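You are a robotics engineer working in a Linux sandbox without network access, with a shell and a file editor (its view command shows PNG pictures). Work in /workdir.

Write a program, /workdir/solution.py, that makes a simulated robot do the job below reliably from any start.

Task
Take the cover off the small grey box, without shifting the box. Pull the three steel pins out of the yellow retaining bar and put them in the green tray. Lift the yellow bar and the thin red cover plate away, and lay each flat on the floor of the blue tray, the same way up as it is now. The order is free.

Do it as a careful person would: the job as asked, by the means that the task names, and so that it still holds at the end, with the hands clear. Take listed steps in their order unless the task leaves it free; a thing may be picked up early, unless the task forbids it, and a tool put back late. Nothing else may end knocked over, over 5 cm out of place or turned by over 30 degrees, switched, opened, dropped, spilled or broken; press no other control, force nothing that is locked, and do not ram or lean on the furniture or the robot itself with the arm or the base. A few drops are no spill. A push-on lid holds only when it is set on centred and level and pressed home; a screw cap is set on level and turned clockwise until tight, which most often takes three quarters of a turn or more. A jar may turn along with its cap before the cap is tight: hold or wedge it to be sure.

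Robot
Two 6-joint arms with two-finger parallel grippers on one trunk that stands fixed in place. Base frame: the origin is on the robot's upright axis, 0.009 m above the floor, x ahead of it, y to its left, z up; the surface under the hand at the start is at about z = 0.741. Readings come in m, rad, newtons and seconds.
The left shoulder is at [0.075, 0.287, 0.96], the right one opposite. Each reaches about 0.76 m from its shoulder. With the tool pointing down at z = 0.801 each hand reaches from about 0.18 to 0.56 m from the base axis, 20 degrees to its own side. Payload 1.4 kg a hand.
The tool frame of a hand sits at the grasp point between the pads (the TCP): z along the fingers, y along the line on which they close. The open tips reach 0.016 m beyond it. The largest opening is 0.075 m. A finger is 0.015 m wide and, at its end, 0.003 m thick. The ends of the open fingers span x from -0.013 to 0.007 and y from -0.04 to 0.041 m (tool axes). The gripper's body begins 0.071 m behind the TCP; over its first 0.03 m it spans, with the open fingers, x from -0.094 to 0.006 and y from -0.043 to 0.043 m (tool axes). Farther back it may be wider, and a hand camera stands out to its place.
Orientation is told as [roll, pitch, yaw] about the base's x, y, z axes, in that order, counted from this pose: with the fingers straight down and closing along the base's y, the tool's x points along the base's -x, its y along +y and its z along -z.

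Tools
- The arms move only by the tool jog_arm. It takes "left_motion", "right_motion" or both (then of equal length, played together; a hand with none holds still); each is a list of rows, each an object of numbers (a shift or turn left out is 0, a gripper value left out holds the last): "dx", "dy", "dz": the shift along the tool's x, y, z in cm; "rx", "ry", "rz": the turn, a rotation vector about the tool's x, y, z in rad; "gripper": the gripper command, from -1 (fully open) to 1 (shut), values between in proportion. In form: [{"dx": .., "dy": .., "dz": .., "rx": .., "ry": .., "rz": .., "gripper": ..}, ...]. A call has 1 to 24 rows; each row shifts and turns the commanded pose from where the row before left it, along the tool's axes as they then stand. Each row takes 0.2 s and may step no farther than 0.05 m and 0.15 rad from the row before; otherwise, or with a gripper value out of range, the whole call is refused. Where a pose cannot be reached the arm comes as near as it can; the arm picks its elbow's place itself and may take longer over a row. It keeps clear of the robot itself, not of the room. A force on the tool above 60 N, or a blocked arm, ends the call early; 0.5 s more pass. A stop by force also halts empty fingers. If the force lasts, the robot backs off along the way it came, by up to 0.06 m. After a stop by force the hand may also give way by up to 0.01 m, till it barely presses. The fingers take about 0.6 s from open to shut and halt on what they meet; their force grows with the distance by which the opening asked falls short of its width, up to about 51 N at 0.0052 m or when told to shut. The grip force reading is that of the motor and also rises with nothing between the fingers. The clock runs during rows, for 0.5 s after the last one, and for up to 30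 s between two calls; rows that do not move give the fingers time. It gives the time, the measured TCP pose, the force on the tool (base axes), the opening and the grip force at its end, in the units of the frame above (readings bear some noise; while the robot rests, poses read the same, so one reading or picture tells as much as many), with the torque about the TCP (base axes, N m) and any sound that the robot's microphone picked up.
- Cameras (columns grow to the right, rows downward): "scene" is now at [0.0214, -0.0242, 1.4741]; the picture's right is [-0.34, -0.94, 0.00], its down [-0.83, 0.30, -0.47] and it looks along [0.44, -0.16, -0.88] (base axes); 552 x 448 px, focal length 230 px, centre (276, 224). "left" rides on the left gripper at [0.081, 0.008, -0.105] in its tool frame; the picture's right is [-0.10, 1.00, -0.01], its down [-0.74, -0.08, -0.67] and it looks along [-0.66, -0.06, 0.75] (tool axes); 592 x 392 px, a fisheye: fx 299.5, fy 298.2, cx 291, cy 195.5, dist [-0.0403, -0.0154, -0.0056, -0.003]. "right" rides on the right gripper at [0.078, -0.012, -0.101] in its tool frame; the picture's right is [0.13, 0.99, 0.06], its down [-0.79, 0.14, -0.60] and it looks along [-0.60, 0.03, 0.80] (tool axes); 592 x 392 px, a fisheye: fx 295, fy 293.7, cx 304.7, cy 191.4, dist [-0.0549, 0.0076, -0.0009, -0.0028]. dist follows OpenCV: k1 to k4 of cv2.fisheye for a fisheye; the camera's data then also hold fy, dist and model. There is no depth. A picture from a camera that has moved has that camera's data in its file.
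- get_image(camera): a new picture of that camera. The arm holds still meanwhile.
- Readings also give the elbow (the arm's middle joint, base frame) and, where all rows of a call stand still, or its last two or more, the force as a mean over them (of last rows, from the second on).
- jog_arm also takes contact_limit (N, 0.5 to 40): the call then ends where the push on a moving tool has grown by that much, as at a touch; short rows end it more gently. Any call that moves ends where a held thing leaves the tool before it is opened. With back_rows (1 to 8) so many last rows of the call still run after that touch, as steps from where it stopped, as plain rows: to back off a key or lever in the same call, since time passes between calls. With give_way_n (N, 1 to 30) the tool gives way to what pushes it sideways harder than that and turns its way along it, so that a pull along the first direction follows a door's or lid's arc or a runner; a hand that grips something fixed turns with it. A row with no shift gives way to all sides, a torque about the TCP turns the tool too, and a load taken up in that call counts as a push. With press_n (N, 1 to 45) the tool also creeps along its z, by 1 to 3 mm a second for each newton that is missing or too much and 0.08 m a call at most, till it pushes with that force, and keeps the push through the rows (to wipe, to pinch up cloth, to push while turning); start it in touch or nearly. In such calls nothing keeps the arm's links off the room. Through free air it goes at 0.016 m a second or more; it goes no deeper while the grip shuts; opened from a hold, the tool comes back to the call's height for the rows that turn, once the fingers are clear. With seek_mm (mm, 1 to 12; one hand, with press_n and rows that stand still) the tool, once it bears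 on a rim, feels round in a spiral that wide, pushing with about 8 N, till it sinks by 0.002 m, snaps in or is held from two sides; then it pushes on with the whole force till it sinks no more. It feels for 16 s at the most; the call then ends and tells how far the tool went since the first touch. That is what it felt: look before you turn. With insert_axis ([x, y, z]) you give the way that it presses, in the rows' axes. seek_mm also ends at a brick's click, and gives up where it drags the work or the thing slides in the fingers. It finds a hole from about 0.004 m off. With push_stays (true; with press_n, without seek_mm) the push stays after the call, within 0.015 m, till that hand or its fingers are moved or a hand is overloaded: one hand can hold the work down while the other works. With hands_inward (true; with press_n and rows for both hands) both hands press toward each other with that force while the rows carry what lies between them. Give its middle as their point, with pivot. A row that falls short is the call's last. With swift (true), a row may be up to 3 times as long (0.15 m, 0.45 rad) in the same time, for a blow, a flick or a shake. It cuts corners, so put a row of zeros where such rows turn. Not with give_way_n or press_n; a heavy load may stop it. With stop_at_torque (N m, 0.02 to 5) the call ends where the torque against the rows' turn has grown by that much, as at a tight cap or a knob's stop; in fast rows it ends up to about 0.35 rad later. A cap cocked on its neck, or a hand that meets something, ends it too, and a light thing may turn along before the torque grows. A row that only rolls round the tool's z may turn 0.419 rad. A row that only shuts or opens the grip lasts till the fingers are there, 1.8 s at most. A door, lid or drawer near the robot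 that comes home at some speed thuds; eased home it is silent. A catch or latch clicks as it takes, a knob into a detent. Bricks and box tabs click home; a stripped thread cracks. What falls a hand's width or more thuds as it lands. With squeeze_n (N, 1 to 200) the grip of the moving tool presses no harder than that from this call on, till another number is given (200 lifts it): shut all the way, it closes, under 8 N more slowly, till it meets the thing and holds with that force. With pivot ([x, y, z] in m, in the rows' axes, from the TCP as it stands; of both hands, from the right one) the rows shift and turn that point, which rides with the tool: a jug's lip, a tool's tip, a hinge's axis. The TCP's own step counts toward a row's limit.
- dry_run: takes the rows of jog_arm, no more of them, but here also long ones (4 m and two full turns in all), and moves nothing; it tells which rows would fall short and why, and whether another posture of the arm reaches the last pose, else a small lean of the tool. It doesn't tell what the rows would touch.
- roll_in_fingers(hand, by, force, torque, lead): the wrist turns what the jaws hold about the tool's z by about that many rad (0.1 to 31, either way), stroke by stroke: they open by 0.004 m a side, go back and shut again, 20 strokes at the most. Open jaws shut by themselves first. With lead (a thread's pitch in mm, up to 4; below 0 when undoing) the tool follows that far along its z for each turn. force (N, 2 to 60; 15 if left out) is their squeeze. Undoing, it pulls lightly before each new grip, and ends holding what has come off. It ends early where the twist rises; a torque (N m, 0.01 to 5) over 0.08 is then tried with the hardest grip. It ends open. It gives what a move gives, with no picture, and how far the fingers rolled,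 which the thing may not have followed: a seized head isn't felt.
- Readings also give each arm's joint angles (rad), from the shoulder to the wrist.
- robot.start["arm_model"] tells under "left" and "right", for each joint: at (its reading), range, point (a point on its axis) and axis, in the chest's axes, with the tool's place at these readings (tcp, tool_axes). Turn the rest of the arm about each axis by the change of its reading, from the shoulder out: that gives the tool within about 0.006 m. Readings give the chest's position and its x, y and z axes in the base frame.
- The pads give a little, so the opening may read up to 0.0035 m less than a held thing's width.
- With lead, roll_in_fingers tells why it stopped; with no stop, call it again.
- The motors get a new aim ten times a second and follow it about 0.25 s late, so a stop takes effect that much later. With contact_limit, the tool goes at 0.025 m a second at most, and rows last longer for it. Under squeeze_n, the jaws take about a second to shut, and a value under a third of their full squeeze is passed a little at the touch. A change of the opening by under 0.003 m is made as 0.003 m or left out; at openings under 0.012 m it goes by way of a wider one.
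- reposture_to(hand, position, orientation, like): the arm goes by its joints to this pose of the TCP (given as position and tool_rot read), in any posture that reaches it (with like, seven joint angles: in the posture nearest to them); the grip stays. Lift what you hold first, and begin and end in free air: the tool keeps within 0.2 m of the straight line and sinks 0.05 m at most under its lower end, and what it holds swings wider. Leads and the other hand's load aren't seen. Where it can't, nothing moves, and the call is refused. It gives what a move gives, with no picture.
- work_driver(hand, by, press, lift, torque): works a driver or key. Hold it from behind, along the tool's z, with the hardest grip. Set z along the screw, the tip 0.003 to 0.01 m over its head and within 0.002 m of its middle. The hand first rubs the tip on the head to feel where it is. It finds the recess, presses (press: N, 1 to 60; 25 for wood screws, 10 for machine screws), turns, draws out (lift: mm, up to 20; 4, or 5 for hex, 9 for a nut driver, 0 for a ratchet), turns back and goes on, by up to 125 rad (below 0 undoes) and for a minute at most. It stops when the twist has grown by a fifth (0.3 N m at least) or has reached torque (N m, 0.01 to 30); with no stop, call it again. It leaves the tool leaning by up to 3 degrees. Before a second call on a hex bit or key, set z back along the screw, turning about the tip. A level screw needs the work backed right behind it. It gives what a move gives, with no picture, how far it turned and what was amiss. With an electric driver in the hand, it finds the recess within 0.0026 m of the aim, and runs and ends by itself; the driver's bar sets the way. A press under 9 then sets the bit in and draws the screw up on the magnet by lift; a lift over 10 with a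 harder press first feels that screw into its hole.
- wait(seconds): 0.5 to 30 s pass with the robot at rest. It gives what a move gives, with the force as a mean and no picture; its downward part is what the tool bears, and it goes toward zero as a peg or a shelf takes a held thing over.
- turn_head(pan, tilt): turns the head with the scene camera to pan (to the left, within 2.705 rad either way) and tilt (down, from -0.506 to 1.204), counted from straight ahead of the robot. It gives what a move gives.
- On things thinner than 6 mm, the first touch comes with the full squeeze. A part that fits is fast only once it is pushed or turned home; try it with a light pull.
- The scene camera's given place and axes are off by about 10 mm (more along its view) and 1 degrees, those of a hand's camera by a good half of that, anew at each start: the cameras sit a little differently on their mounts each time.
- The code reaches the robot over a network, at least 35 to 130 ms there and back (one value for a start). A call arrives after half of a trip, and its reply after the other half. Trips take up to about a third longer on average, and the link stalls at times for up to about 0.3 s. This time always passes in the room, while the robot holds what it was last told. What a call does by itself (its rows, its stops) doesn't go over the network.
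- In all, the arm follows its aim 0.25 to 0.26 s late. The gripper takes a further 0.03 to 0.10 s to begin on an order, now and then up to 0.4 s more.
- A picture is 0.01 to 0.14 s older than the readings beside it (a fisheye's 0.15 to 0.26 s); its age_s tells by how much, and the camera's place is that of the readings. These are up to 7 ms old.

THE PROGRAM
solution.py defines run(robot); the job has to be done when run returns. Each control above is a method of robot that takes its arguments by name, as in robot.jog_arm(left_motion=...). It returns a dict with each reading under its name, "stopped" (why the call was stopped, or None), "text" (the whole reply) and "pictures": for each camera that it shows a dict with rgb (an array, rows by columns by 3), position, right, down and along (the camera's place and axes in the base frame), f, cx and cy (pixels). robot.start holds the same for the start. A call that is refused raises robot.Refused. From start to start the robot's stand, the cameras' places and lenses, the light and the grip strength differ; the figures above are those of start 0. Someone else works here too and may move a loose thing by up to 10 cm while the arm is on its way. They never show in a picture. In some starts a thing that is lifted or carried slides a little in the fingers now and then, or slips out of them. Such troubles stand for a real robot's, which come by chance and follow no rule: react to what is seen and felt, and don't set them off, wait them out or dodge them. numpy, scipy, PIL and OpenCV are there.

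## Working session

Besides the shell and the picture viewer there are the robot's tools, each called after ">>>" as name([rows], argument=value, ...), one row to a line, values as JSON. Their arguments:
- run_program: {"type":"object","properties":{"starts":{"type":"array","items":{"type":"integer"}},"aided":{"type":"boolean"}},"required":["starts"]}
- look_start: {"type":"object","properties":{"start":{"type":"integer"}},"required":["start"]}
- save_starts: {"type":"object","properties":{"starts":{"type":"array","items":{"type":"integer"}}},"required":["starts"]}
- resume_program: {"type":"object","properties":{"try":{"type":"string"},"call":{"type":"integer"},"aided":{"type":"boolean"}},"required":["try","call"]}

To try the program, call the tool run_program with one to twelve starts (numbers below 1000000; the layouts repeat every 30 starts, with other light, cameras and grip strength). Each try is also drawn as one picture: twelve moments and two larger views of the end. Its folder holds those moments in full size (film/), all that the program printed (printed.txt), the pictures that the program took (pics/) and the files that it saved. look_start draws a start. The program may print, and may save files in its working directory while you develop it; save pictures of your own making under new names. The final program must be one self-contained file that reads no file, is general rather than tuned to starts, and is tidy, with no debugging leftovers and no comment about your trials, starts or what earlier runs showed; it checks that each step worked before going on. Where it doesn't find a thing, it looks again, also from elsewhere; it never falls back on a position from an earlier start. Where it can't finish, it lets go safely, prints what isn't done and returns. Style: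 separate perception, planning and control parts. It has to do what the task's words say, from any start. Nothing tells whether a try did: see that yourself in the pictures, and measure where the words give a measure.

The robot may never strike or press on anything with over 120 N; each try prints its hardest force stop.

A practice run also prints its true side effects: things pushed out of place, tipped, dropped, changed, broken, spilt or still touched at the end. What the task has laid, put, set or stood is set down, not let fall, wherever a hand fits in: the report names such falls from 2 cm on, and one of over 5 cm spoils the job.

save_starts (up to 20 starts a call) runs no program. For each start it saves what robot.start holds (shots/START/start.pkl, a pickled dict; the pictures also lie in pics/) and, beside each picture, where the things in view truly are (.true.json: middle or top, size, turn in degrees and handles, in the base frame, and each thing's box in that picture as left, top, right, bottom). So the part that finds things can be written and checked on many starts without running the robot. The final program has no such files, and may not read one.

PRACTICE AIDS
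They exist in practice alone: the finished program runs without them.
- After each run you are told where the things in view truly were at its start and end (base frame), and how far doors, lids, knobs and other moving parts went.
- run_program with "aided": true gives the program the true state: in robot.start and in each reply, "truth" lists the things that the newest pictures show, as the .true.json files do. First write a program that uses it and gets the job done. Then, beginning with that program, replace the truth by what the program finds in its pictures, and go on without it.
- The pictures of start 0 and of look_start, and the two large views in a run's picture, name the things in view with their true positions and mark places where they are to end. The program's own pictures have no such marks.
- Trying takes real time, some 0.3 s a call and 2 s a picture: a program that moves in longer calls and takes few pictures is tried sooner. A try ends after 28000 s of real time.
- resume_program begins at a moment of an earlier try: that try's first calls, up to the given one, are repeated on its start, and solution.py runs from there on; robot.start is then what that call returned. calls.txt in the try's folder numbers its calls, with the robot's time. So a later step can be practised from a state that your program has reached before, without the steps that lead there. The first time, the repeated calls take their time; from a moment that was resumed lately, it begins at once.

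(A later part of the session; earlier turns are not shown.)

```bash
cd /workdir && cat src/3_planning.py src/4_control.py
```

```text
# --------------------------------------------------------------------------
# Planning
# --------------------------------------------------------------------------

RELEASE_PLAY = 7 * MM  # how much wider than a part the jaws open to let it go
CLEARANCE = {PIN: 20 * MM, BAR: 12 * MM, PLATE: 12 * MM}  # under a carried part, which may sag in the fingers
SAFE_HEIGHT = 120 * MM  # above everything that takes part in the job
CORNERS = grid(*[(-1, 1)] * 3)

# A grip is the hand's pose in the part's frame, a spot the part's resting pose in its tray's frame,
# and a tilt the pose, relative to the spot, in which the part touches down.
Options = namedtuple("Options", "cost grip width opening spot tilt", defaults=(None, None))


def chosen(options, index):
    return Options(*(column[index] for column in options if column is not None))


class Terrain:
    """The table and the things on it, as upright boxes to be kept off."""

    def __init__(self, things):
        self.boxes = [(np.eye(2), np.zeros(2), np.full(2, 9.0), 0.0)]
        for thing in things:
            for middle, half in thing.shape.boxes:
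                corners = apply(thing.pose, middle + half * CORNERS)
                centre, size, angle = cv2.minAreaRect(np.float32(corners[:, :2] / MM))
                axes = turn(Z, -angle * DEG)[:2, :2]
                self.boxes.append((axes, axes @ centre * MM, np.array(size) * MM / 2, corners[:, 2].max()))

    def gaps(self, poses, centres, radii):
        """For each box: its level gap to each ball, and how far that ball hangs below its top."""
        placed = apply(poses, centres)
        for axes, middle, half, top in self.boxes:
            beyond = np.maximum(np.abs(placed[..., :2] @ axes.T - middle) - half, 0)
            yield np.hypot(beyond[..., 0], beyond[..., 1]) - radii, top - placed[..., 2] + radii

    def room(self, poses, centres, radii=0):
        """How far the balls could move sideways at each pose."""
        return np.min([np.where(depth > 2 * MM, gap, 1).min(-1) for gap, depth in self.gaps(poses, centres, radii)], 0)

    def rise(self, poses, margin, centres, radii=0):
        """How far each pose has to go up (or may go down) for the balls to clear everything by the margin."""
        depths = [np.where(gap < margin, depth, -1).max(-1) for gap, depth in self.gaps(poses, centres, radii)]
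        return np.max(depths, 0) + margin


def crowding(room):
    return np.where(room > MM, np.polyval([1, 1.5, 0], 4 * MM / np.maximum(room, MM)), np.inf)


def bearing(hand, poses):
    away = origin(poses) - hand.kinematics.shoulder
    return np.arctan2(away[..., 1], away[..., 0])


def strain(hand, poses):
    """A cost for working near the end of the arm's reach, infinite beyond it."""
    typical = frame(origin(poses).reshape(-1, 3).mean(0), hand_axes(bearing(hand, poses).mean(), 30 * DEG))
    joints = hand.kinematics.solve(nudged(raised(poses, 20 * MM), -hand.error(typical)))
    slack = hand.kinematics.slack(joints)
    return np.where(slack > 0.01, (0.07 / np.maximum(slack, 0.01)) ** 2, np.inf)


def quarter_turns(part):
    """By how many quarter turns a fallen bar has rolled over."""
    return round(np.arctan2(*part.pose[2, 1:3]) / (np.pi / 2)) if part.shape is BAR else 0


def stance(part, set_down=False):
    """The turn from a level frame to the part's own, and the part's half size in that level frame.

    A bar that has rolled over gets a quarter turn back each time that it is set down.
    """
    turns = quarter_turns(part)
    axes = turn(X, (turns - set_down * np.sign(turns)) * np.pi / 2)
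    if part.shape is PIN and abs(part.pose[2, 2]) < 0.7:
        up = unit(part.pose[2, :3] * (X + Y))
        axes = np.array([Z, np.cross(up, Z), up])
    return frame(axes=axes), part.shape.half[np.abs(axes).argmax(1)]


def grip_depth(part):
    height = 2 * stance(part)[1][2]
    return 0.43 * height if quarter_turns(part) else min(17 * MM, 0.75 * height, height - 1.3 * MM)


def pinch(heading, lean, depth):
    """Hand poses whose pads reach this deep below the origin and bear evenly about it."""
    axes = hand_axes(heading, lean)
    pad = Jaws.PAD @ axes.swapaxes(-1, -2)
    top = pad[..., 2].min(-1, keepdims=True) + depth
    touching = (pad[..., 2] < top)[..., None]
    middle = (pad * touching).sum(-2) / touching.sum(-2)
    return frame(-np.concatenate([middle[..., :2], top], -1), axes)


def backed(pose, distance):
    """The hand's pose moved as nearly upward as it can be without a finger pushing what is between them."""
    closing = axes_of(pose)[:, 1]
    return shifted(pose, distance * unit(Z - closing * closing[2]))


def grips(world, hand, part):
    """The best ways in which the hand can take the part from where it is."""
    own, half = stance(part)
    standing, slope = half[2] == PIN.half[2], round(tilt_of(part.pose @ inverse(own)) / (5 * DEG))
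    headings = np.arange(0, 360, 15 if standing else 90) * DEG
    offsets = [0] if standing else np.linspace(-0.85, 0.85, 11) * half[0]
    heading, lean, offset = grid(headings, np.arange(-slope, 10 + slope) * 5 * DEG, offsets).T
    poses = shifted(pinch(heading, lean, grip_depth(part)), offset[:, None] * (turn(Z, heading) @ X) + half[2] * Z)
    length, width = 2 * np.where(np.abs(np.sin(heading))[:, None] > 0.7, half[1::-1], half[:2]).T
    grip = inverse(own) @ poses
    cost = strain(hand, part.pose @ grip) + ((np.pi - tilt_of(part.pose @ grip)) / (35 * DEG)) ** 2
    cost += np.where(np.abs(offset) < 0.43 * length, (offset / (0.25 * half[0])) ** 2, np.inf)
    centres, radii = hand_balls(hand, 0)
    cost[(norm(np.maximum(np.abs(apply(poses, centres)) - half, 0)) < radii).any(1)] = np.inf

    terrain = Terrain(set(world.things) - {part, *world.lying_on(part)})
    openings = np.minimum(width + MM * np.array([[20], [8]]), Jaws.WIDEST)
    rooms = openings - width
    for passed in np.unique([width, *openings]):  # the openings that the jaws pass as they shut
        room = terrain.room(part.pose @ grip, *hand_balls(hand, passed))
        rooms = np.where((width <= passed) & (passed <= openings), np.minimum(rooms, room), rooms)
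    cost += crowding(rooms.max(0))
    options = Options(cost, grip, width, rooms.argmax(0).choose(openings))
    return chosen(options, np.argsort(cost)[:min(60, np.isfinite(cost).sum())])


def free_spots(tray, terrain, part):
    """The poses in which the part fits on the tray's floor, and what their tightness costs."""
    own, half = stance(part, set_down=True)
    step, yaw_step = {PIN: (8 * MM, 30), BAR: (3 * MM, 5), PLATE: (6 * MM, 15)}[part.shape]
    across = [np.arange(-(inside // step), inside / step) * step for inside in tray.shape.inside]
    places = grid(*across, [half[2] + Tray.FLOOR - tray.shape.half[2]], np.arange(0, 360, yaw_step) * DEG)
    spots = frame(places[:, :3], turn(Z, places[:, 3]))
    spots = spots[(np.abs(apply(spots, half * CORNERS)[..., :2]) < tray.shape.inside - 2 * MM).all((1, 2))] @ own
    cost = crowding(terrain.room(tray.pose @ spots, part.shape.rim()))
    return spots[np.isfinite(cost)], cost[np.isfinite(cost)]


def tilts_for(part, grip, angle):
    """The part tipped up on a lower edge: about the jaws' line, or so that a bar that has rolled topples back."""
    own, half = stance(part, set_down=True)
    axis = np.tile(X, (len(grip), 1)) if quarter_turns(part) else axes_of(own @ grip)[..., 1]
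    axes = turn(axis, angle)
    lowest = -np.sign(axes[:, 2]) * half
    return inverse(own) @ frame(lowest - times(axes, lowest), axes) @ own


def transfers(world, hand, part, options, angle=0.0):
    """For each free spot in the part's tray, the best of these grips to set it down with; the best first."""
    tray, terrain = world.tray_for(part), Terrain(set(world.things) - {part})
    spots, cost = free_spots(tray, terrain, part)
    if not len(spots) or not len(options.cost):
        return chosen(options, slice(0))
    tilts = tilts_for(part, options.grip, angle)
    poses = (tray.pose @ spots)[:, None] @ (tilts @ options.grip)
    costs = options.cost + strain(hand, poses)
    best = costs.argmin(1)
    poses, options = poses[np.arange(len(best)), best], chosen(options, best)
    cost += costs.min(1) + (norm(difference(tray.pose @ spots, part.pose)[:, 3:]) / 2.5) ** 2
    for width in np.unique(options.width):
        these = np.isfinite(cost) & (options.width == width)
        cost[these] += crowding(terrain.room(poses[these], *hand_balls(hand, width + RELEASE_PLAY)))
    return chosen(options._replace(cost=cost, spot=spots, tilt=tilts[best]), np.argsort(cost)[:np.isfinite(cost).sum()])


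def cost_for_plate(world, hand, bar_spots):
    """For each spot of the bar, the cost of the best transfer that it leaves for the plate."""
    if not world.plate.known or world.is_placed(world.plate):
        return 0
    later = transfers(world, hand, world.plate, grips(world, hand, world.plate))
    if not len(later.cost):
        return 0
    later = chosen(later, np.unique(np.geomspace(1, len(later.cost), 600).astype(int)) - 1)
    fingers = apply(later.grip, (later.width[:, None, None] / 2 + 9 * MM) * np.array([Y, -Y]) + 10 * MM * Z)
    taken = np.concatenate([apply(later.spot, fingers), apply(later.spot, (PLATE.half * CORNERS)[::2])], 1)
    gaps = (norm(np.maximum(np.abs(apply(inverse(spot), taken)) - BAR.half, 0)[..., :2]).min(1) for spot in bar_spots)
    return np.minimum([np.min(later.cost + crowding(gap)) for gap in gaps], 100)


def best_transfer(world, hand, part, options):
    """The cheapest transfer, or None; the part touches down level unless that will not do."""
    turns, best = quarter_turns(part), None
    angles = [{1: 40, 2: 25}[abs(turns)] * np.sign(turns)] if turns else [0, 5, -5, 12, -12, 25, -25, 40, -40]
    for angle in angles:
        if best and best.cost < 2 * abs(angle):
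            break
        found = transfers(world, hand, part, options, angle * DEG)
        if len(found.cost):
            cost = found.cost + 2 * abs(angle) + (cost_for_plate(world, hand, found.spot) if part is world.bar else 0)
            if not best or cost.min() < best.cost:
                best = chosen(found._replace(cost=cost), cost.argmin())
    return best


def plan_pick(world, hand, part):
    """The grip that serves best both for taking the part and for setting it down, or None."""
    return best_transfer(world, hand, part, grips(world, hand, part))


def plan_place(world, hand, part, width):
    """The best spot for a part as it now sits in the fingers, or None."""
    widths = np.array([width])
    return best_transfer(world, hand, part, Options(np.zeros(1), inverse(part.relative)[None], widths, widths))


def needed_rise(world, hand, poses, margin):
    """How far each pose has to go up (or may go down) for the hand and its load to keep the margin."""
    centres, radii = hand_balls(hand, hand.opening)
    if world.load and world.load.holder is hand:
        rim = apply(world.load.relative, world.load.shape.rim())
        centres, radii = np.vstack([centres, rim]), np.pad(radii, (0, len(rim)))
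    return Terrain(set(world.things) - {world.load}).rise(poses, margin, centres, radii)


def plan_path(world, hand, goal, margin, via=()):
    """Up, over and down to the goal: above everything if the hand is empty, else no higher than need be."""
    corners = [hand.pose, *via, goal]
    ends = hand.kinematics.solve(np.array(corners[-2:]))
    if np.ptp(ends[:, -1]) > 2.5:  # the wrist cannot turn the short way round
        halfway = hand.kinematics.forward(ends.mean(0))[0]
        corners.insert(-1, frame(origin(corners[-2] + goal) / 2, axes_of(halfway)))
    step = min(margin, 25 * MM)
    over = polyline(corners, step)
    if world.load:
        over[:, 2, 3] = np.minimum(over[:, 2, 3], goal[2, 3])
    else:
        over[:, 2, 3] = np.maximum(over[:, 2, 3], SAFE_HEIGHT)
    over = np.concatenate([[hand.pose], over])
    height = origin(over)[:, 2] + np.maximum(needed_rise(world, hand, over, margin), 0)
    height = np.minimum(np.maximum.accumulate(height), np.maximum.accumulate(height[::-1])[::-1])
    padded = np.pad(height, 1, mode="edge")
    over[:, 2, 3] = np.max([padded[:-2], height, padded[2:]], 0)
    return polyline([hand.pose, *over, goal], 1.5 * step)


def plan_carry(world, hand, goal):
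    """A low path for the load.  Flat parts leave the box lengthwise: off its side, one that slipped would flip."""
    load, box, margin = world.load, world.box, CLEARANCE[world.load.shape]
    paths = [plan_path(world, hand, goal, margin)]
    if load.shape is not PIN and free_range([box], origin(load.pose), -Z) < 1:
        along, across = axes_of(box.pose).T[:2]
        along = along * np.sign(along @ (hand.kinematics.shoulder - origin(box.pose)))
        overlap = BOX.half[0] - ((apply(load.pose, load.shape.rim()) - origin(box.pose)) @ along).min()
        for gap in MM * np.array([15, 30, 45]):
            beyond = shifted(hand.pose, (overlap + gap) * along)
            past = shifted(beyond, 0.5 * across * (across @ origin(goal - beyond)))
            paths.append(plan_path(world, hand, goal, margin, [beyond, past]))

    def cost(path):
        steps, heights = norm(np.diff(origin(path), axis=0)), origin(path[1:] - goal)[:, 2]
        return steps @ (heights + 20 * MM) + (hand.kinematics.slack(hand.joints_for(path)).min() < -0.02)

    return min(paths, key=lambda path: cost(path) + 0.5 * (path is paths[0]))


def plan_withdrawal(world, hand):
    """A path that draws the fingers off whatever they are round, and up to where they can open wide."""
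    clear, terrain = backed(hand.pose, 18 * MM), Terrain(world.things)
    rises = [terrain.rise(clear, 8 * MM, *hand_balls(hand, opening)) for opening in np.linspace(0, Jaws.WIDEST, 5)]
    return polyline([hand.pose, clear, raised(clear, max(*rises, (12 + 35 * abs(clear[2, 1])) * MM))], 5 * MM)


def plan_vantage(world, hand, target, distance, aside):
    """A pose from which the hand's camera sees the target past the fingertips and the box, or None."""
    heading, lean, ahead = grid(np.arange(-75, 76, 15), np.arange(0, 41, 5), [24, 32, 42]).T * DEG
    axes = hand_axes(bearing(hand, frame(target)) + heading, lean)
    poses = frame(target - times(axes, origin(hand.mount) + distance * turn(-Y, ahead) @ Z), axes)
    rise = np.maximum(needed_rise(world, hand, poses, 30 * MM), SAFE_HEIGHT - origin(poses)[:, 2]).clip(0)
    poses = raised(poses, rise)
    hidden = free_range([world.box] * world.box.known, target, unit(origin(poses @ hand.mount) - target)) < 1
    cost = strain(hand, poses) + ((heading - aside) ** 2 + lean ** 2 + ahead ** 2) / 0.25 + rise / 0.03 + 5 * hidden
    return poses[cost.argmin()] if np.isfinite(cost.min()) else None


def seats_to_search(world, part):
    """The vacant seats in the bar, if the lost part is a pin that was last over the bar."""
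    if part.shape is not PIN or not world.bar.known or free_range([world.bar], origin(part.last_pose), -Z) > 1:
        return []
    pins = [pin for pin in world.pins if pin.known]
    return PIN_SEATS[free_range(pins, apply(world.bar.pose, PIN_SEATS), Z) > 1]


def places_to_search(world, part):
    """Where a lost part was last and, unless that was down in its tray, places round about."""
    last, tray = origin(part.last_pose), world.tray_for(part)
    if free_range([tray], last, -Z) < PIN.half[2] + 4 * MM:
        return [origin(tray.pose)]
    places = last * (X + Y) + np.vstack([np.zeros(3), 0.12 * turn(Z, np.arange(4) * np.pi / 2) @ Y])
    return places[in_work_area(places)]


# --------------------------------------------------------------------------
# Control
# --------------------------------------------------------------------------

class Trouble(Exception):
    """A step did not work."""
    gravity = 1


class Blocked(Trouble):
    """The arm has met something."""
    gravity = 10


class Hopeless(Trouble):
    """Something that the job cannot do without is nowhere to be seen."""
    gravity = np.inf


class Lag:
    """How far each joint trails its command: a bias, plus friction in the way that it last moved."""

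    def __init__(self):
        self.values = np.transpose([np.zeros(6), [0.003, 0.014, 0.006, 0.006, 0.005, 0.004]])
        self.cov = np.tile(np.diag([0.008, 0.002]) ** 2, (6, 1, 1))

    def __call__(self, way):
        bias, friction = self.values.T
        return bias + way * friction

    def learn(self, way, shortfall, distance):
        self.cov[:, 0, 0] += (0.0007 + 0.008 * distance) ** 2
        effect = np.transpose([np.abs(way), way])
        shared = times(self.cov, effect)
        gain = shared / (dot(effect, shared) + 0.004 ** 2)[:, None]
        self.values += gain * np.clip(shortfall, -0.015, 0.015)[:, None]
        self.cov -= gain[:, :, None] * shared[:, None]


class Arm:
    """Steers one soft arm."""

    ROW_KEYS = ("dx", "dy", "dz", "rx", "ry", "rz")
    MOST_ROWS = 24
    JERKINESS = np.array([0.5, 1.6, 1.1, 1.1, 0.8, 0.5]) / 1000

    def __init__(self, robot, hand):
        self.robot, self.hand, self.kinematics, self.lag = robot, hand, hand.kinematics, Lag()
        self.is_shut = False
        self.restart(robot.start)

    def note(self, reply):
        side = self.hand.side
        axes = Rotation.from_euler("xyz", reply[side + "_tool_rot"]).as_matrix() @ TOOL_DOWN
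        self.hand.reading = frame(reply[side + "_position"] - TABLE_GUESS, axes)
        self.hand.opening = reply[side + "_opening"]

    def restart(self, reply):
        """Rows count from the commanded pose, so make that pose known by commanding the present one."""
        side = self.hand.side
        self.note(reply)
        self.command = self.hand.reading
        with suppress(self.robot.Refused):
            self.note(self.robot.reposture_to(
                hand=side, position=reply[side + "_position"], orientation=reply[side + "_tool_rot"]))

    def jog(self, rows, **limits):
        for first in range(0, len(rows), self.MOST_ROWS):
            motion = {self.hand.side + "_motion": rows[first:first + self.MOST_ROWS]}
            try:
                reply = self.robot.jog_arm(**motion, **limits)
            except self.robot.Refused as refusal:
                reply = {**self.robot.wait(seconds=0.5), "stopped": f"refused: {refusal}"}
            self.note(reply)
            if reply["stopped"]:
                self.restart(reply)
                raise (Trouble if "left the tool" in reply["stopped"] else Blocked)(reply["stopped"])

    def come_to_rest(self):
        for _ in range(5):
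            before = self.hand.reading
            self.note(self.robot.wait(seconds=0.5))
            if norm(origin(self.hand.reading) - origin(before)) < 0.6 * MM:
                return

    def drive(self, path, free=True):
        """Take the joints along a path, then ease the command so that friction holds them there."""
        here = self.kinematics.solve(self.hand.reading)
        last, ways = here, [np.zeros(6)]
        for joints in path:
            moves = np.abs(joints - last) > 4e-4
            ways.append(np.where(moves, np.sign(joints - last), ways[-1]))
            last = np.where(moves, joints, last)
        aims = path + self.lag(np.array(ways[1:]))
        aims = np.array([here + self.lag(0.7 * ways[1]), *aims, *[aims[-1]] * 3, path[-1] + self.lag(0)])
        rows = []
        for aim in self.kinematics.forward(aims)[0]:
            for pose in line(self.command, aim, 0.045, 0.14):
                row = difference(inverse(self.command) @ pose, np.eye(4)) * anyhow(100, 1)
                rows.append(dict(zip(self.ROW_KEYS, row.tolist())))
                self.command = pose
        self.jog(rows)
        self.come_to_rest()
        if free:
            self.lag.learn(ways[-1], path[-1] - self.kinematics.solve(self.hand.reading), norm(path[-1] - here))

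    def follow(self, poses, free=True):
        self.drive(self.hand.joints_for(poses), free)

    def slide(self, goal, free=True):
        self.follow(line(self.hand.pose, goal, 5 * MM), free)

    def is_at(self, goal, tolerance):
        error = difference(goal, self.hand.pose)
        return (np.abs(error[:3]) < tolerance).all() and norm(error[3:]) < 1.5 * DEG

    def creep(self, goal, tolerance):
        """A step to the goal with as few joints as will do, since each one that moves does so in jerks."""
        weights, subsets = np.r_[tolerance.min() / tolerance, 0.1, 0.1, 0.1], grid(*[(0, 1)] * 6)[1:]
        here, error = self.kinematics.solve(self.hand.reading), difference(goal, self.hand.pose) * weights
        effect = self.kinematics.jacobian(here) * weights[:, None] * subsets[:, None]
        back = effect.swapaxes(1, 2)
        steps = times(np.linalg.inv(back @ effect + 1e-4 * np.eye(6)), back @ error)
        cost = norm(error - times(effect, steps)) ** 2 + np.square(effect * self.JERKINESS).sum((1, 2))
        self.drive(here + steps[[cost.argmin()]])

    def settle(self, goal, tolerance):
        """Creep up to the goal; tells whether the hand got there or nearly."""
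        lag = self.lag.values.copy()
        for _ in range(5):
            if not self.is_at(goal, tolerance):
                self.creep(goal, tolerance)
        near = (np.abs(origin(goal - self.hand.pose)) < tolerance + 2 * MM).all()
        if not near:  # it was not friction that held the hand back
            self.lag.values = lag
        return near

    def open(self, opening):
        self.is_shut = False
        self.jog([{"gripper": float(np.clip(1 - 2 * opening / Jaws.WIDEST, -1, 1))}, {"dx": 0}])

    def shut(self, force):
        self.is_shut = True
        self.jog([{"gripper": 1}, {"dx": 0}, {"dx": 0}], squeeze_n=force)
```

```bash
cd /workdir && cat src/2_perception.py | sed -n 1,360p
```

```text
# --------------------------------------------------------------------------
# Perception
# --------------------------------------------------------------------------

LEAST_CONTRAST = {"blue": 0.15, "green": 0.08, "yellow": 0.15, "red": 0.25, "dark": 0.25, "grey": 0.08, "steel": 0.03}


def upright(shift, yaw):
    """Spread of a pose that rests on a known level surface."""
    return np.array([shift, shift, 0.1 * MM, 0.1 * DEG, 0.1 * DEG, yaw])


def anyhow(shift, angle):
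    return np.repeat([shift, angle], 3)


CREEPING = np.array([0.15 * MM, 0.15 * MM, 0, 0, 0, 0.1 * DEG])  # between two pictures, at rest
SLIDING = np.array([1.5 * MM, 0.3 * MM, 1.5 * MM, 0.7 * DEG, 2 * DEG, 0.7 * DEG])  # and in the fingers


def wrench(points, normals, pivot, axes=np.eye(3)):
    """How far each point moves along its normal for a nudge about the pivot, given in these axes."""
    return np.hstack([normals @ axes, np.cross(points - pivot, normals) @ axes])


class Belief:
    """Mean and covariance of everything that is estimated."""

    def __init__(self):
        self.mean, self.cov = np.zeros(0), np.zeros((0, 0))

    def add(self, sigma):
        slot = slice(len(self.mean), len(self.mean) + len(sigma))
        self.mean, self.cov = np.pad(self.mean, (0, len(sigma))), np.pad(self.cov, (0, len(sigma)))
        self.loosen(slot, sigma)
        return slot

    def snapshot(self):
        return self.mean.copy(), self.cov.copy()

    def restore(self, snapshot):
        self.mean, self.cov = map(np.copy, snapshot)

    def loosen(self, slot, sigma, change=0):
        self.mean[slot] += change
        self.cov[slot, slot] += np.diag(np.square(sigma))

    def forget(self, slot, sigma, keep=0.0):
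        self.mean[slot] *= keep
        self.cov[slot] *= keep
        self.cov[:, slot] *= keep
        self.loosen(slot, sigma * np.sqrt(1 - keep ** 2))

    def sharpened(self, information):
        """The covariance after measurements that carry this information."""
        cov = np.linalg.solve(np.eye(len(self.mean)) + self.cov @ information, self.cov)
        return (cov + cov.T) / 2


class Hand:
    """Where a hand and its camera truly are, given what the motors read."""

    PLAY = anyhow(1.3 * MM, 0.25 * DEG)

    def __init__(self, belief, start, side):
        self.belief, self.side = belief, side
        self.kinematics = Kinematics(start, side)
        self.reading = self.last_seen = self.kinematics.tool
        self.opening = start[side + "_opening"]
        self.given_mount = inverse(self.reading) @ given_pose(start["pictures"][side])
        self.mount_slot = belief.add(anyhow(6 * MM, 0.35 * DEG))
        joints, tool, base = np.full(6, 2 * DEG), anyhow(2 * MM, 1 * DEG), anyhow(12 * MM, 1 * DEG)
        self.slot = belief.add(np.concatenate([joints, tool, base, self.PLAY]))
        self.play_slot = slice(self.slot.stop - 6, self.slot.stop)
        # These errors turn the tool by degrees, yet leave the fingertips near their reading.
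        at_tips = self.error_model(self.reading)[:3] / (MM * np.array([[7], [7], [12]]))
        information = np.zeros_like(belief.cov)
        information[self.slot, self.slot] = at_tips.T @ at_tips
        belief.cov = belief.sharpened(information)

    def error_model(self, reading):
        """The tool's nudge for each unit of joint, tool, base and play error."""
        model = np.zeros(reading.shape[:-2] + (6, 24))
        model[..., :6] = self.kinematics.jacobian(self.kinematics.solve(reading))
        model[..., :3, 6:9] = model[..., 3:, 9:12] = axes_of(reading)
        model[..., 12:18] = model[..., 18:] = np.eye(6)
        model[..., :3, 15:18] = np.cross((origin(reading) - self.kinematics.shoulder)[..., None, :], np.eye(3))
        return model

    def error(self, reading):
        return self.error_model(reading) @ self.belief.mean[self.slot]

    def reading_for(self, pose):
        return nudged(pose, -self.error(nudged(pose, -self.error(pose))))

    def joints_for(self, pose):
        return self.kinematics.solve(self.reading_for(pose))

    def forget_play(self):
        """The gears' play is the less known the farther the hand has moved since its last picture."""
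        moved = norm(difference(self.reading, self.last_seen) * anyhow(1, 0.15))
        self.belief.forget(self.play_slot, self.PLAY, 0.9 * np.exp(-moved / 0.1))
        self.last_seen = self.reading

    @property
    def pose(self):
        return nudged(self.reading, self.error(self.reading))

    @property
    def mount(self):
        return nudged(self.given_mount, self.belief.mean[self.mount_slot])


class Thing:
    """A rigid thing whose pose is kept relative to its holder: a hand, another thing or none."""

    def __init__(self, belief, name, shape, colour):
        self.belief, self.name, self.shape, self.colour = belief, name, shape, colour
        self.slot = belief.add(anyhow(MM, DEG))
        self.holder, self.guess, self.last_pose = None, None, np.eye(4)

    def put(self, relative, sigma, holder=None):
        self.holder, self.guess = holder, relative
        self.belief.forget(self.slot, sigma)

    def lose(self):
        if self.known:
            self.last_pose = self.pose
        self.holder, self.guess = None, None

    @property
    def known(self):
        return self.guess is not None and getattr(self.holder, "known", True)

    @property
    def relative(self):
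        return nudged(self.guess, self.belief.mean[self.slot])

    @property
    def pose(self):
        return self.holder.pose @ self.relative if self.holder else self.relative


def given_pose(picture):
    axes = np.transpose([picture["right"], picture["down"], picture["along"]])
    return frame(picture["position"] - TABLE_GUESS, Rotation.from_matrix(axes).as_matrix())


def sample(image, pixels, outside=None):
    pixels = pixels.astype(np.float32)
    border = cv2.BORDER_REPLICATE if outside is None else cv2.BORDER_CONSTANT
    return cv2.remap(image, pixels[..., 0], pixels[..., 1], cv2.INTER_LINEAR, None, border, outside or 0)


class View:
    """A picture with its lens, its colour maps and the mask of what the robot hides."""

    def __init__(self, picture, hand):
        self.hand, self.given = hand, given_pose(picture)
        self.focal = np.array([picture["f"], picture.get("fy", picture["f"])])
        self.centre = np.array([picture["cx"], picture["cy"]]) - 0.5
        self.fisheye = picture["dist"] if picture.get("model") == "fisheye" else None
        self.rgb = np.asarray(picture["rgb"], np.float32)
        self.hidden = np.zeros(self.rgb.shape[:2], np.float32)
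        level = np.log(cv2.GaussianBlur(self.rgb, (0, 0), 0.7) + 15)
        r, g, b = level.transpose(2, 0, 1)
        self.maps = {
            "blue": b - r - 0.25 * g,
            "green": 0.85 * g - (r + b) / 2 - 0.5 * np.maximum(np.abs(r - b) - 0.25, 0),
            "yellow": np.minimum(r, g) - b - np.maximum(np.abs(r - g - 0.08) - 0.1, 0),
            "red": r - np.maximum(g, b),
            "dark": -level.max(2),
            "pale": (self.rgb.min(2) / 255) ** 2,
            "grey": level}

    def project(self, points):
        """Pixels of points that are given in the camera's frame."""
        flat, depth = points[..., :2], points[..., 2:]
        if self.fisheye is None:
            return flat / np.maximum(depth, 0.02) * self.focal + self.centre
        angle = np.arctan2(norm(flat)[..., None], depth)
        bent = angle * np.polyval([*self.fisheye[::-1], 1], np.minimum(angle, 1.25) ** 2)
        return unit(flat) * bent * self.focal + self.centre

    @property
    def off_centre(self):
        return (np.dstack(np.indices(self.hidden.shape)[::-1]) - self.centre) / self.focal

    def rays(self):
        """The direction in which each pixel looks."""
        angles = np.linspace(0, 1.25, 100)
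        radii = (self.project(turn(Y, angles) @ Z)[:, 0] - self.centre[0]) / self.focal[0]
        angle = np.interp(norm(self.off_centre), radii, angles)[..., None]
        return np.dstack([unit(self.off_centre) * np.sin(angle), np.cos(angle)])

    def hide_own_hand(self):
        def pixels(points):
            return self.project(apply(inverse(self.hand.mount), points)).round().astype(np.int32)

        body = pixels(grid([0], np.linspace(-55, 55, 9), [-56]) * MM)
        body = np.vstack([body, body[[-1, 0]] + np.int32([0, len(self.hidden)])])
        for polygon in [body] + [pixels(finger) for finger in Jaws(self.hand.opening).fingers]:
            cv2.fillPoly(self.hidden, [polygon], 1)
        self.hidden[norm(self.off_centre) > 0.97] = 1
        self.hidden = cv2.dilate(self.hidden, np.ones((7, 7)))

    def hide_balls(self, centres, radii):
        for centre, radius, pixel in zip(centres, radii, self.project(centres)):
            if centre[2] > radius:
                distance = centre[2] if self.fisheye is None else norm(centre)
                cv2.circle(self.hidden, tuple(map(int, pixel)), int(self.focal[0] * radius / distance) + 4, 1, -1)

    def across(self, image, pixels, normals, offsets, outside=None):
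        """The image along each normal, averaged a little along the edge."""
        spots = pixels[:, None] + offsets[..., None] * normals[:, None]
        sideways = (normals[:, ::-1] * [1, -1])[:, None]
        return sum(sample(image, spots + shift * sideways, outside) for shift in (-1, 0, 1)) / 3

    def find_edges(self, colour, pixels, normals, reach):
        """How far out along each normal the colour ends, and how much to trust that (0 to 1)."""
        offsets = np.arange(-np.ceil(reach.max()) - 2, np.ceil(reach.max()) + 2.1, 0.5)
        profile = self.across(self.maps[colour], pixels, normals, offsets)
        drop, offsets = (profile[:, :-8] - profile[:, 8:]) / LEAST_CONTRAST[colour], offsets[4:-4]
        if colour == "grey":
            drop = np.abs(drop).max(2)
        elif colour in ("yellow", "red"):  # glare leaves only a tint of these
            drop *= 1 + 3 * self.across(self.maps["pale"], pixels, normals, offsets)
        drop[self.across(self.hidden, pixels, normals, offsets, 1) > 0] = 0
        nearness = np.exp(-0.5 * (offsets / reach[:, None]) ** 2) * (np.abs(offsets) <= reach[:, None])
        best = (np.minimum(drop, 4 + 0.1 * drop) * nearness).argmax(1)
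        contrast, found = drop[np.arange(len(best)), best], offsets[best]
        for _ in range(3):
            colours = self.across(self.rgb, pixels, normals, found[:, None] + np.linspace(-3, 3, 13)) + 5
            inner, outer = colours[:, :3].mean(1), colours[:, -3:].mean(1)
            change = inner - outer
            if colour not in ("dark", "grey"):  # go by hue alone, which shadows leave in place
                change = change - unit(inner + outer) * dot(change, unit(inner + outer))[:, None]
            share = dot(colours[:, 3:-3].mean(1) - outer, change) / (dot(inner - outer, change) + 1e-6)
            found = found + np.clip((share - 0.5) * 3.5, -0.6, 0.6)
        glare = np.maximum(inner, outer).max(1) > 250
        return found, (contrast > 1) * np.minimum(contrast / 2.5, 1) ** 2 * np.where(glare, 0.2, 1)


Match = namedtuple("Match", "rows offsets trust edges pixels")
Support = namedtuple("Support", "share count")
UNSEEN = Support(0, 0)


def robust_normal_equations(match, residuals, width, weight):
    """Information and pull of a match; each edge may be off as a whole, and outliers fade."""
    w = weight * match.trust / (1 + (residuals / width) ** 2) ** 2 / width ** 2
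    members = (match.edges == np.unique(match.edges)[:, None]) * w
    edge_trust = (members @ match.trust + 1e-9) / (members.sum(1) + 1e-9)
    shared = members @ match.rows
    damped = shared.T / (members.sum(1) + weight * edge_trust / (0.3 * width) ** 2)
    weighted = match.rows.T * w
    return weighted @ match.rows - damped @ shared, weighted @ match.offsets - damped @ (members @ match.offsets)


def free_range(things, starts, rays):
    """How far each ray gets before it meets one of the things, up to a few metres."""
    ranges = np.full(np.broadcast_shapes(starts.shape, rays.shape)[:-1], 9.0)
    for thing in things:
        pose = thing.pose
        own_starts, own_rays = (starts - origin(pose)) @ axes_of(pose), rays @ axes_of(pose) + 1e-12
        margin = [2 * MM, 2 * MM, 0] if thing.shape is PIN else 0.3 * MM
        for middle, half in thing.shape.boxes:
            low, high = ((middle + sign * (half + margin) - own_starts) / own_rays for sign in (-1, 1))
            enter, leave = np.minimum(low, high).max(-1), np.maximum(low, high).min(-1)
            ranges = np.where((enter < leave) & (leave > 0), np.minimum(ranges, enter), ranges)
    return ranges


class World:
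    """All that is known of the parts, the hands and the cameras."""

    def __init__(self, start):
        self.belief = belief = Belief()
        self.hands = {side: Hand(belief, start, side) for side in ("left", "right")}
        self.head_slot = belief.add(anyhow(14 * MM, 1.2 * DEG))
        self.green = Thing(belief, "green tray", GREEN_TRAY, "green")
        self.blue = Thing(belief, "blue tray", BLUE_TRAY, "blue")
        self.box = Thing(belief, "grey box", BOX, "grey")
        self.plate = Thing(belief, "red plate", PLATE, "red")
        self.bar = Thing(belief, "yellow bar", BAR, "yellow")
        self.pins = [Thing(belief, f"pin {i + 1}", PIN, "grey") for i in range(len(PIN_SEATS))]
        for pin, seat in zip(self.pins, PIN_SEATS):
            pin.put(frame(seat), upright(MM, DEG), self.bar)
        self.stack = [self.bar, self.plate, self.box]  # from the top down, as far as still untouched
        self.support = {}  # for each thing, in the latest picture

    @property
    def things(self):
        return [t for t in (self.green, self.blue, self.box, self.plate, self.bar, *self.pins) if t.known]

    @property
    def parts(self):
        return [*self.pins, self.bar, self.plate]

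    @property
    def landmarks(self):
        """The things that ought to show clearly: the coloured ones, save for the plate while it is covered."""
        return [t for t in self.things if t.colour != "grey" and not (t is self.plate and self.lying_on(t))]

    @property
    def load(self):
        return next((part for part in self.parts if isinstance(part.holder, Hand)), None)

    def unstack(self, part):
        self.stack = [thing for thing in self.stack if thing is not part]

    def tray_for(self, part):
        return self.green if part.shape is PIN else self.blue

    def lying_on(self, part):
        """The other parts that rest on this one or in it."""
        points = apply(part.pose, grid(*(spread(half, 5 * MM)[:, 0] for half in part.shape.half[:2]), [0]))
        return [p for p in self.parts if p is not part and p.known and free_range([p], points, Z).min() < 1]

    def ground(self, points):
        """The height of the topmost known surface at each point."""
        return np.maximum(1 - free_range(self.things, points * (X + Y) + Z, -Z), 0)

    def is_placed(self, part):
        """Whether the part is within its tray's walls and, unless it is a pin, flat on the floor."""
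        tray = self.tray_for(part)
        if not (part.known and tray.known) or part is self.load:
            return False
        pose = inverse(tray.pose) @ part.pose
        height = origin(pose)[2] + tray.shape.half[2] - Tray.FLOOR
        if part.shape is PIN:
            return (np.abs(origin(pose)[:2]) < tray.shape.inside).all() and height < PIN.half[2] + 4 * MM
        within = (np.abs(apply(pose, part.shape.rim())[:, :2]) < tray.shape.inside + 3 * MM).all()
        return within and tilt_of(pose) < 4 * DEG and abs(height - part.shape.half[2]) < 3 * MM

    def eye(self, view):
        if view.hand:
            return view.hand.pose @ view.hand.mount
        return nudged(view.given, self.belief.mean[self.head_slot])

    def view_of(self, camera, picture):
        """Prepare a picture; wide open fingers in it also show how the camera sits on its hand."""
        hand = self.hands.get(camera)
        view = View(picture, hand)
        if hand:
            hand.reading = view.given @ inverse(hand.given_mount)
            hand.forget_play()
            if hand.opening > Jaws.WIDEST - MM:
                self.fit(view, [hand])
            view.hide_own_hand()
        for other in self.hands.values():
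            if other is not hand:
                centres, radii = arm_balls(other)
                view.hide_balls(apply(inverse(self.eye(view)), centres), radii)
        return view

    def match(self, view, target, poses, limit):
        """Compare a thing's outline, or that of the hand's own fingers, with the picture."""
        hand, eye, pose = view.hand, poses[view], poses[target]
        shape, colour = (Jaws(Jaws.WIDEST), "dark") if target is hand else (target.shape, target.colour)
```

```bash
cd /workdir && cat src/2_perception.py | sed -n 361,670p
```

```text
        seen_from = origin(inverse(pose) @ eye)
        outline = shape.outline(seen_from, (2 if shape is PIN else 3) * norm(seen_from) / view.focal[0])
        points, outward = apply(pose, outline.points), outline.normals @ axes_of(pose).T
        pixels, ahead, beside = (view.project(apply(inverse(eye) @ pose, outline.points + 1e-5 * direction))
                                 for direction in (0, outline.tangents, outline.normals))
        normals = unit(ahead - pixels)[:, ::-1] * [1, -1]
        scale = dot(beside - pixels, normals) / 1e-5
        normals *= np.sign(scale)[:, None]

        visible = sample(view.hidden, pixels[:, None] + normals[:, None] * [[-3], [3]], 1).max(1) == 0
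        others, rays = [t for t in self.things if target not in (t, hand)], points - origin(eye)
        visible &= free_range(others, origin(eye), unit(rays)) > norm(rays) - 3 * MM
        if not visible.any():
            return None
        points, outward, pixels, normals = points[visible], outward[visible], pixels[visible], normals[visible]

        rows = np.zeros((len(points), len(self.belief.mean)))
        link = target
        while isinstance(link, Thing):
            rows[:, link.slot] = wrench(points, outward, origin(poses[link]), axes_of(poses[link.holder]))
            link = link.holder
        camera_slot = hand.mount_slot if hand else self.head_slot
        rows[:, camera_slot] = -wrench(points, outward, origin(eye), axes_of(poses[hand]))
        for mover, sign in ((link, 1), (hand, -1)):
            if mover and link is not hand:
                effect = sign * wrench(points, outward, origin(poses[mover]))
                rows[:, mover.slot] = effect @ mover.error_model(mover.reading)
        rows *= np.abs(scale[visible, None])
        reach = np.clip(3 * np.sqrt(dot(rows @ self.belief.cov, rows)), 3, limit)
        return Match(rows, *view.find_edges(colour, pixels, normals, reach), outline.edges[visible], pixels)

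    def fit(self, view, targets, limits=(40, 20, 10, 5, 3, 3)):
        """Update the belief from the targets' outlines; tells how well the picture supports each."""
        belief, prior = self.belief, self.belief.mean.copy()
        for limit in limits:
            poses = {body: body.pose for body in [*self.things, *self.hands.values()]}
            poses.update({view: self.eye(view), None: np.eye(4)})
            matches = {t: m for t in targets if (m := self.match(view, t, poses, limit))}
            step = np.zeros_like(prior)
            for width in np.geomspace(limit / 1.5, max(0.7, limit / 8), 4):
                information, pull = np.zeros_like(belief.cov), np.zeros_like(prior)
                for target, m in matches.items():
                    weight = 0.15 if getattr(target, "colour", "") == "grey" else 1
                    more, extra = robust_normal_equations(m, m.offsets - m.rows @ step, width, weight)
                    information += more
                    pull += extra
                cov = belief.sharpened(information)
                step = prior - belief.mean + cov @ (pull + information @ (belief.mean - prior))
            belief.mean += step
        belief.cov = cov
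        return {t: Support(np.mean((m.trust > 0) & (np.abs(m.offsets - m.rows @ step) < 1.5)), len(m.trust))
                for t, m in matches.items()}

    def fit_all(self, view, prior, loosened=None):
        """Fit all things from a prior, leaving out those that do not show; counts the points that agree."""
        self.support, targets = {}, self.things
        while True:
            self.belief.restore(prior)
            if loosened:
                self.belief.loosen(*loosened)
            support = self.fit(view, targets)
            self.support.update(support)
            absent = [t for t in support if self.is_missing(t)]
            if not absent:
                return sum(s.share * s.count for s in support.values())
            targets.remove(min(absent, key=support.get))

    def track(self, view):
        """Follow all things in the picture; where one fits badly, try whether it or the hand has shifted."""
        for thing in self.things:
            self.belief.loosen(thing.slot, SLIDING if thing is self.load else CREEPING)
        prior = self.belief.snapshot()
        best = self.fit_all(view, prior), self.belief.snapshot(), self.support
        least = 0.9 if self.is_missing(self.box) else 0.7  # a shifted thing can drag the whole fit along
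        misfits, astray = [t for t in self.landmarks if self.is_missing(t, least)], upright(10 * MM, 5 * DEG)
        suspects = [(None, view.hand.play_slot, 5 * Hand.PLAY)] if misfits and view.hand else []
        suspects += [(t, t.slot, 3 * SLIDING if t is self.load else astray) for t in misfits]
        if self.is_missing(self.blue, 0.85):  # being nearly square, it may have been found a quarter turn off
            suspects.append((self.blue, self.blue.slot, astray, np.r_[np.zeros(5), np.pi / 2]))
        for thing, *loosened in suspects:
            agreeing = self.fit_all(view, prior, loosened)
            if agreeing > best[0] + 25 and not self.is_missing(thing, 0.7):
                best = agreeing, self.belief.snapshot(), self.support
        self.belief.restore(best[1])
        self.support = best[2]

    def is_missing(self, thing, least=0.4):
        """Whether the thing should have shown in the latest picture, and did not."""
        share, count = self.support.get(thing, UNSEEN)
        return count >= 20 and share < least

    def clarity(self, thing):
        """How clearly the thing showed in the latest picture (1 is enough)."""
        share, count = self.support.get(thing, UNSEEN)
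        return (count >= 30) * share / (0.55 if thing.shape is PIN else 0.65)

    @property
    def seen(self):
        return {thing for thing in self.things if self.clarity(thing) >= 1}

    def patches(self, view, colour, half, height, count=3):
        """Scores and level poses, at this height and within reach, of patches of the colour and half size."""
        cell, cells = 2.5 * MM, 480
        middle = np.array([0.5, 0, height])
        lattice = (np.dstack([*np.indices((cells, cells)), np.full((cells, cells), cells / 2)]) - cells / 2) * cell
        pixels = view.project(apply(inverse(self.eye(view)), lattice + middle))
        seen = 1 - sample(view.hidden, pixels, 1)
        value = sample(view.maps[colour], pixels)
        layers = np.dstack([seen, seen * value, seen * value ** 2])
        long, wide = (2 * half[:2] / cell).round().astype(int)
        found = []
        for yaw in np.arange(0, 180, 5) * DEG:
            turned = sample(layers, (lattice @ turn(Z, yaw).T)[..., 1::-1] / cell + cells / 2, 0)

            def averages(rows, columns):
                sums = cv2.blur(turned, (columns | 1, rows | 1))
                return sums[..., 0], *(sums[..., k] / (sums[..., 0] + 1e-4) for k in (1, 2))

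            share, inner, square = averages(long - 2, wide - 2)
            drops = []
            for axis, size, strip in ((0, long, averages(3, wide)), (1, wide, averages(long, 3))):
                for shift in (size // 2 + 5, -(size // 2 + 5)):
                    outer_share, outer = (np.roll(layer, shift, axis) for layer in strip[:2])
                    drops.append(np.where(outer_share > 0.2, inner - outer, 0))
            score = np.mean(drops, 0) + np.min(drops, 0) - np.sqrt(np.maximum(square - inner ** 2, 0))
            score = np.where(share > 0.5, score, -1)
            peaks = np.argwhere((score == cv2.dilate(score, np.ones((15, 15)))) & (score > LEAST_CONTRAST[colour] / 2))
            found += [(score[i, j], frame(turn(Z, yaw) @ lattice[i, j] + middle, turn(Z, yaw))) for i, j in peaks]
        best = []
        for score, pose in sorted(found, key=lambda entry: -entry[0]):
            apart = all(norm(origin(pose - other)) > 0.03 for _, other in best)
            if len(best) < count and apart and in_work_area(origin(pose)):
                best.append((score, pose))
        return best

    def find_level(self, view, thing, foot):
        """Search the whole picture for a coloured thing that stands level at this height."""
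        before, sigma, found = self.belief.snapshot(), upright(25 * MM, 6 * DEG), []
        for score, pose in self.patches(view, thing.colour, thing.shape.half, foot + thing.shape.half[2]):
            thing.put(pose if pose[:3, 0] @ thing.last_pose[:3, 0] > 0 else half_turned(pose, Z), sigma)
            share, count = self.fit(view, [thing], (12, 6, 3, 3)).get(thing, UNSEEN)
            if count >= 12 and share >= 0.55:
                found.append((score * share, thing.pose))
            self.belief.restore(before)
        thing.put(max(found, key=lambda entry: entry[0])[1] if found else None, sigma)

    def find_stack(self, view):
        """Find the top of the stack, and expect the rest of it underneath."""
        top, *rest = self.stack
        self.find_level(view, top, sum(2 * thing.shape.half[2] for thing in rest))
        for above, thing in zip(self.stack, rest if top.known else []):
            thing.put(raised(above.pose, -above.shape.half[2] - thing.shape.half[2]), upright(3 * MM, 2 * DEG))
            shared = np.eye(len(self.belief.mean))
            shared[thing.slot, top.slot] = np.eye(6)
            self.belief.cov = shared @ self.belief.cov @ shared.T


def find_steel(view, bare):
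    """Steel has no colour of its own: map what stands out, and mask what is too black or too colourful."""
    off_table = view.maps["grey"] - np.median(view.maps["grey"][bare], 0)
    off_surroundings = view.maps["grey"] - np.log(cv2.medianBlur(np.uint8(view.rgb), 45) + np.float32(15))
    odd = np.minimum(*(np.abs(off.mean(2)) + 5 * off.std(2) for off in (off_table, off_surroundings)))
    foreign = np.uint8(bare & ((off_table.max(2) < -0.8) | (off_table.std(2) > 0.12)))
    foreign = cv2.dilate(cv2.erode(foreign, np.ones((4, 4))), np.ones((15, 15)))
    return cv2.GaussianBlur(np.minimum(odd, 0.3), (0, 0), 1), foreign > 0


class Sight:
    """A picture, kept with where it was taken and how far it sees past the known things."""

    def __init__(self, world, view, sought):
        self.view, self.eye, self.colour = view, world.eye(view), sought.colour
        rays = view.rays() @ axes_of(self.eye).T
        depth, margin = free_range(world.things, origin(self.eye), rays) * (view.hidden == 0), 3
        if sought.shape is PIN:
            low = origin(self.eye)[2] + depth * rays[..., 2] < 6 * MM
            view.maps["steel"], foreign = find_steel(view, bare=depth > 1)
            self.colour, depth, margin = "steel", depth * low * ~foreign, 7
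        self.depth = cv2.erode(np.float32(depth), np.ones((margin, margin)))

    def eye_in(self, poses):
        return origin(inverse(poses) @ self.eye)

    def read(self, colour, poses, points):
        """A colour map's values at points given in these poses, and whether the points are in sight."""
        points = apply(inverse(self.eye) @ poses, points)
        pixels = self.view.project(points)
        return sample(self.view.maps[colour], pixels), sample(self.depth, pixels, 0) > norm(points) - 4 * MM

    def score(self, shape, poses, reach):
        """How clearly the shape's outline shows at each pose; zero where it would be hidden."""
        points, normals = shape.sketch(self.eye_in(poses))

        def step_in(colour):
            outer, seen = self.read(colour, poses, points + reach * normals)
            return self.read(colour, poses, points - reach * normals)[0] - outer, seen

        step, seen = step_in(self.colour)
        if shape is PIN:
            step = (step + np.abs(step_in("grey")[0]).max(-1)) / 2
        marks = seen * (np.tanh(0.4 * step / LEAST_CONTRAST[self.colour]) - 0.35)
        if shape is not PIN:
            return marks.mean(1)
        ends, sides = marks[:, :2], marks[:, 2:].reshape(len(poses), 2, -1).mean(2)
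        return (ends.mean(1) + sides.sum(1)) / 3 - np.ptp(sides, axis=1) / 4  # shade has no ends and one side

    def bar_marks(self, pose):
        """Positive if the bar's pockets or its seam show as this pose has them, negative if it is rolled over."""
        facing = unit(self.eye_in(pose))
        if abs(pose[2, 2]) > 0.5:
            spots = grid(PIN_SEATS[:, 0], MM * np.array([-2, 0, 2]), [np.sign(facing[2]) * BAR.half[2]])
            beside = spots - np.where(spots * X > 0, 18 * MM, -18 * MM) * X
            (pocket, land), seen = self.read("dark", pose, np.array([spots, beside]))
            return facing[2] ** 3 * np.mean(seen.all(0) * (pocket - land - 0.2))
        heights = BAR_SEAM + MM * np.arange(-3, 4)
        spots = grid(MM * np.arange(-60, 61, 4), [np.sign(facing[1]) * BAR.half[1]], [*heights, *-heights])
        dark, seen = self.read("dark", pose, spots.reshape(-1, 2 * len(heights), 3))
        profiles = np.mean(dark * seen.all(1)[:, None], 0).reshape(2, -1)
        seam, mirrored = (profiles[:, 2:-2] - np.maximum(profiles[:, :-4], profiles[:, 4:])).max(1)
        return facing[1] ** 2 * (seam - mirrored)


class Search:
    """Finds a part in whatever pose it has fallen, by trying many poses against several sights."""

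    def __init__(self, world, part, sights):
        self.world, self.part, self.shape, self.sights = world, part, part.shape, sights
        self.random = np.random.default_rng(0)

    def score(self, poses, reach):
        batches = np.array_split(poses, len(poses) // 20000 + 1)
        return np.concatenate([np.mean([s.score(self.shape, b, reach) for s in self.sights], 0) for b in batches])

    def likely_places(self, near):
        """The points round a place that show most of the part's colour."""
        places = near * (X + Y) + MM * self.random.uniform([-120, -120, 0], [120, 120, 80], (300, 400, 3))
        votes = 0
        for sight in self.sights:
            value, seen = sight.read(sight.colour, np.eye(4), places)
            votes += seen * np.tanh(0.25 * (value - np.median(value)) / LEAST_CONTRAST[sight.colour])
        return np.repeat(places.reshape(-1, 3)[np.argsort(-votes, None)[:1500]], 10, 0)

    def refine(self, poses, level):
        """Let ever fewer of the best poses creep to better ones; gives the winner's score and pose."""
        half = self.shape.half
        scale = [1, 1, 0, 0, 0, 1 / half.max()] if level else [1, 1, 1, *(half @ half - half ** 2) ** -0.5]
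        counts = (300, 200, 120, 80, 50, 30, 20, 10, 4, 1)
        for count, reach in zip(counts, np.geomspace(min(5 * MM, 0.4 * half[1]), 1.2 * MM, len(counts))):
            poses = poses[np.argsort(-self.score(poses, reach))[:count]]
            for _ in range(2):
                size = count, max(20, 1000 // count), 6
                changes = reach * self.random.normal(size=size) * self.random.uniform(0, 1.5, size) * scale
                changes[:, 0] = 0
                tried = nudged(poses[:, None], changes) if level else poses[:, None] @ nudged(np.eye(4), changes)
                scores = self.score(tried.reshape(-1, 4, 4), reach).reshape(count, -1)
                poses = tried[np.arange(count), scores.argmax(1)]
        return scores.max(), poses[0]

    def right_way_up(self, pose):
        """The outline fits either way up: the bar has marks, and a fallen plate faces away from the box."""
        if self.shape is BAR:
            evidence = sum(sight.bar_marks(pose) for sight in self.sights)
        else:
            evidence = pose[:3, 2] @ (Z + 0.4 * unit(origin(pose) - origin(self.world.box.pose)))
        return pose if evidence > 0 else half_turned(pose, X)

    def locate(self, near):
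        """The best pose near a place, its spread, and how surely it is the part (1 is enough)."""
        places = self.likely_places(near)
        roll, pitch, yaw = self.random.uniform(-1, 1, (3, len(places)))
        axes = turn(Z, np.pi * yaw) @ turn(X, np.pi / 2 * (roll > -0.5) * (self.shape is not PLATE))
        heights = self.world.ground(places) + np.abs(axes[:, 2]) @ self.shape.half
        score, pose = self.refine(raised(frame(places * (X + Y), axes), heights), level=True)
        sigma = upright(2 * MM, 2 * DEG) + anyhow(0.5 * MM, 0.3 * DEG)
        if self.shape is PIN:
            return pose, sigma, score / 0.23
        axes = turn(Z, np.pi * yaw) @ turn(Y, 1.6 * pitch ** 3) @ turn(X, 1.6 * roll ** 3)
        leaning_score, leaning = self.refine(frame(places, axes), level=False)
        if score < 0.85 * leaning_score:
            score, pose, sigma = leaning_score, leaning, anyhow(2 * MM, 3 * DEG)
        return self.right_way_up(pose), sigma, score / 0.15


def hand_balls(hand, opening):
    """Centres (tool frame) and radii of balls that stand for the fingers, the gripper and its camera."""
    fingers = []
    for z in (14.8, 8, 0, -10, -22, -36, -52, -68):
        thickness = np.interp(z, [-55, -13, 14.8], [25, 7.5, 2.5])
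        back, front = -3.4 - 0.88 * (14.8 - z), min(8.7, 7.1 + 0.3 * (14.8 - z))
        sides = opening / 2 / MM + np.array([0, thickness])
        fingers.append(grid([back, front], [*sides, *-sides], [z], [0]))
    body = grid([-75, -45, -15], [-45, -15, 15, 45], [-90], [26])
    camera = (origin(hand.mount) - 10 * MM * axes_of(hand.mount)[:, 2]) / MM
    bracket = np.linspace([*camera, 28], [-20, 0, -140, 16], 4)
    balls = np.vstack([*fingers, body, bracket, [[-44, 0, -135, 40], [-44, 0, -175, 44]]]) * MM
    return balls[:, :3], balls[:, 3]


def arm_balls(hand):
    """Balls round the whole arm as it now stands."""
    joints = hand.kinematics.forward(hand.kinematics.solve(hand.reading))[1]
    links = np.linspace(joints[1:-1], joints[2:], 9).reshape(-1, 3)
    centres, radii = hand_balls(hand, hand.opening)
    return np.vstack([links, apply(hand.pose, centres)]), np.r_[np.full(len(links), 0.045), radii + 6 * MM]
```

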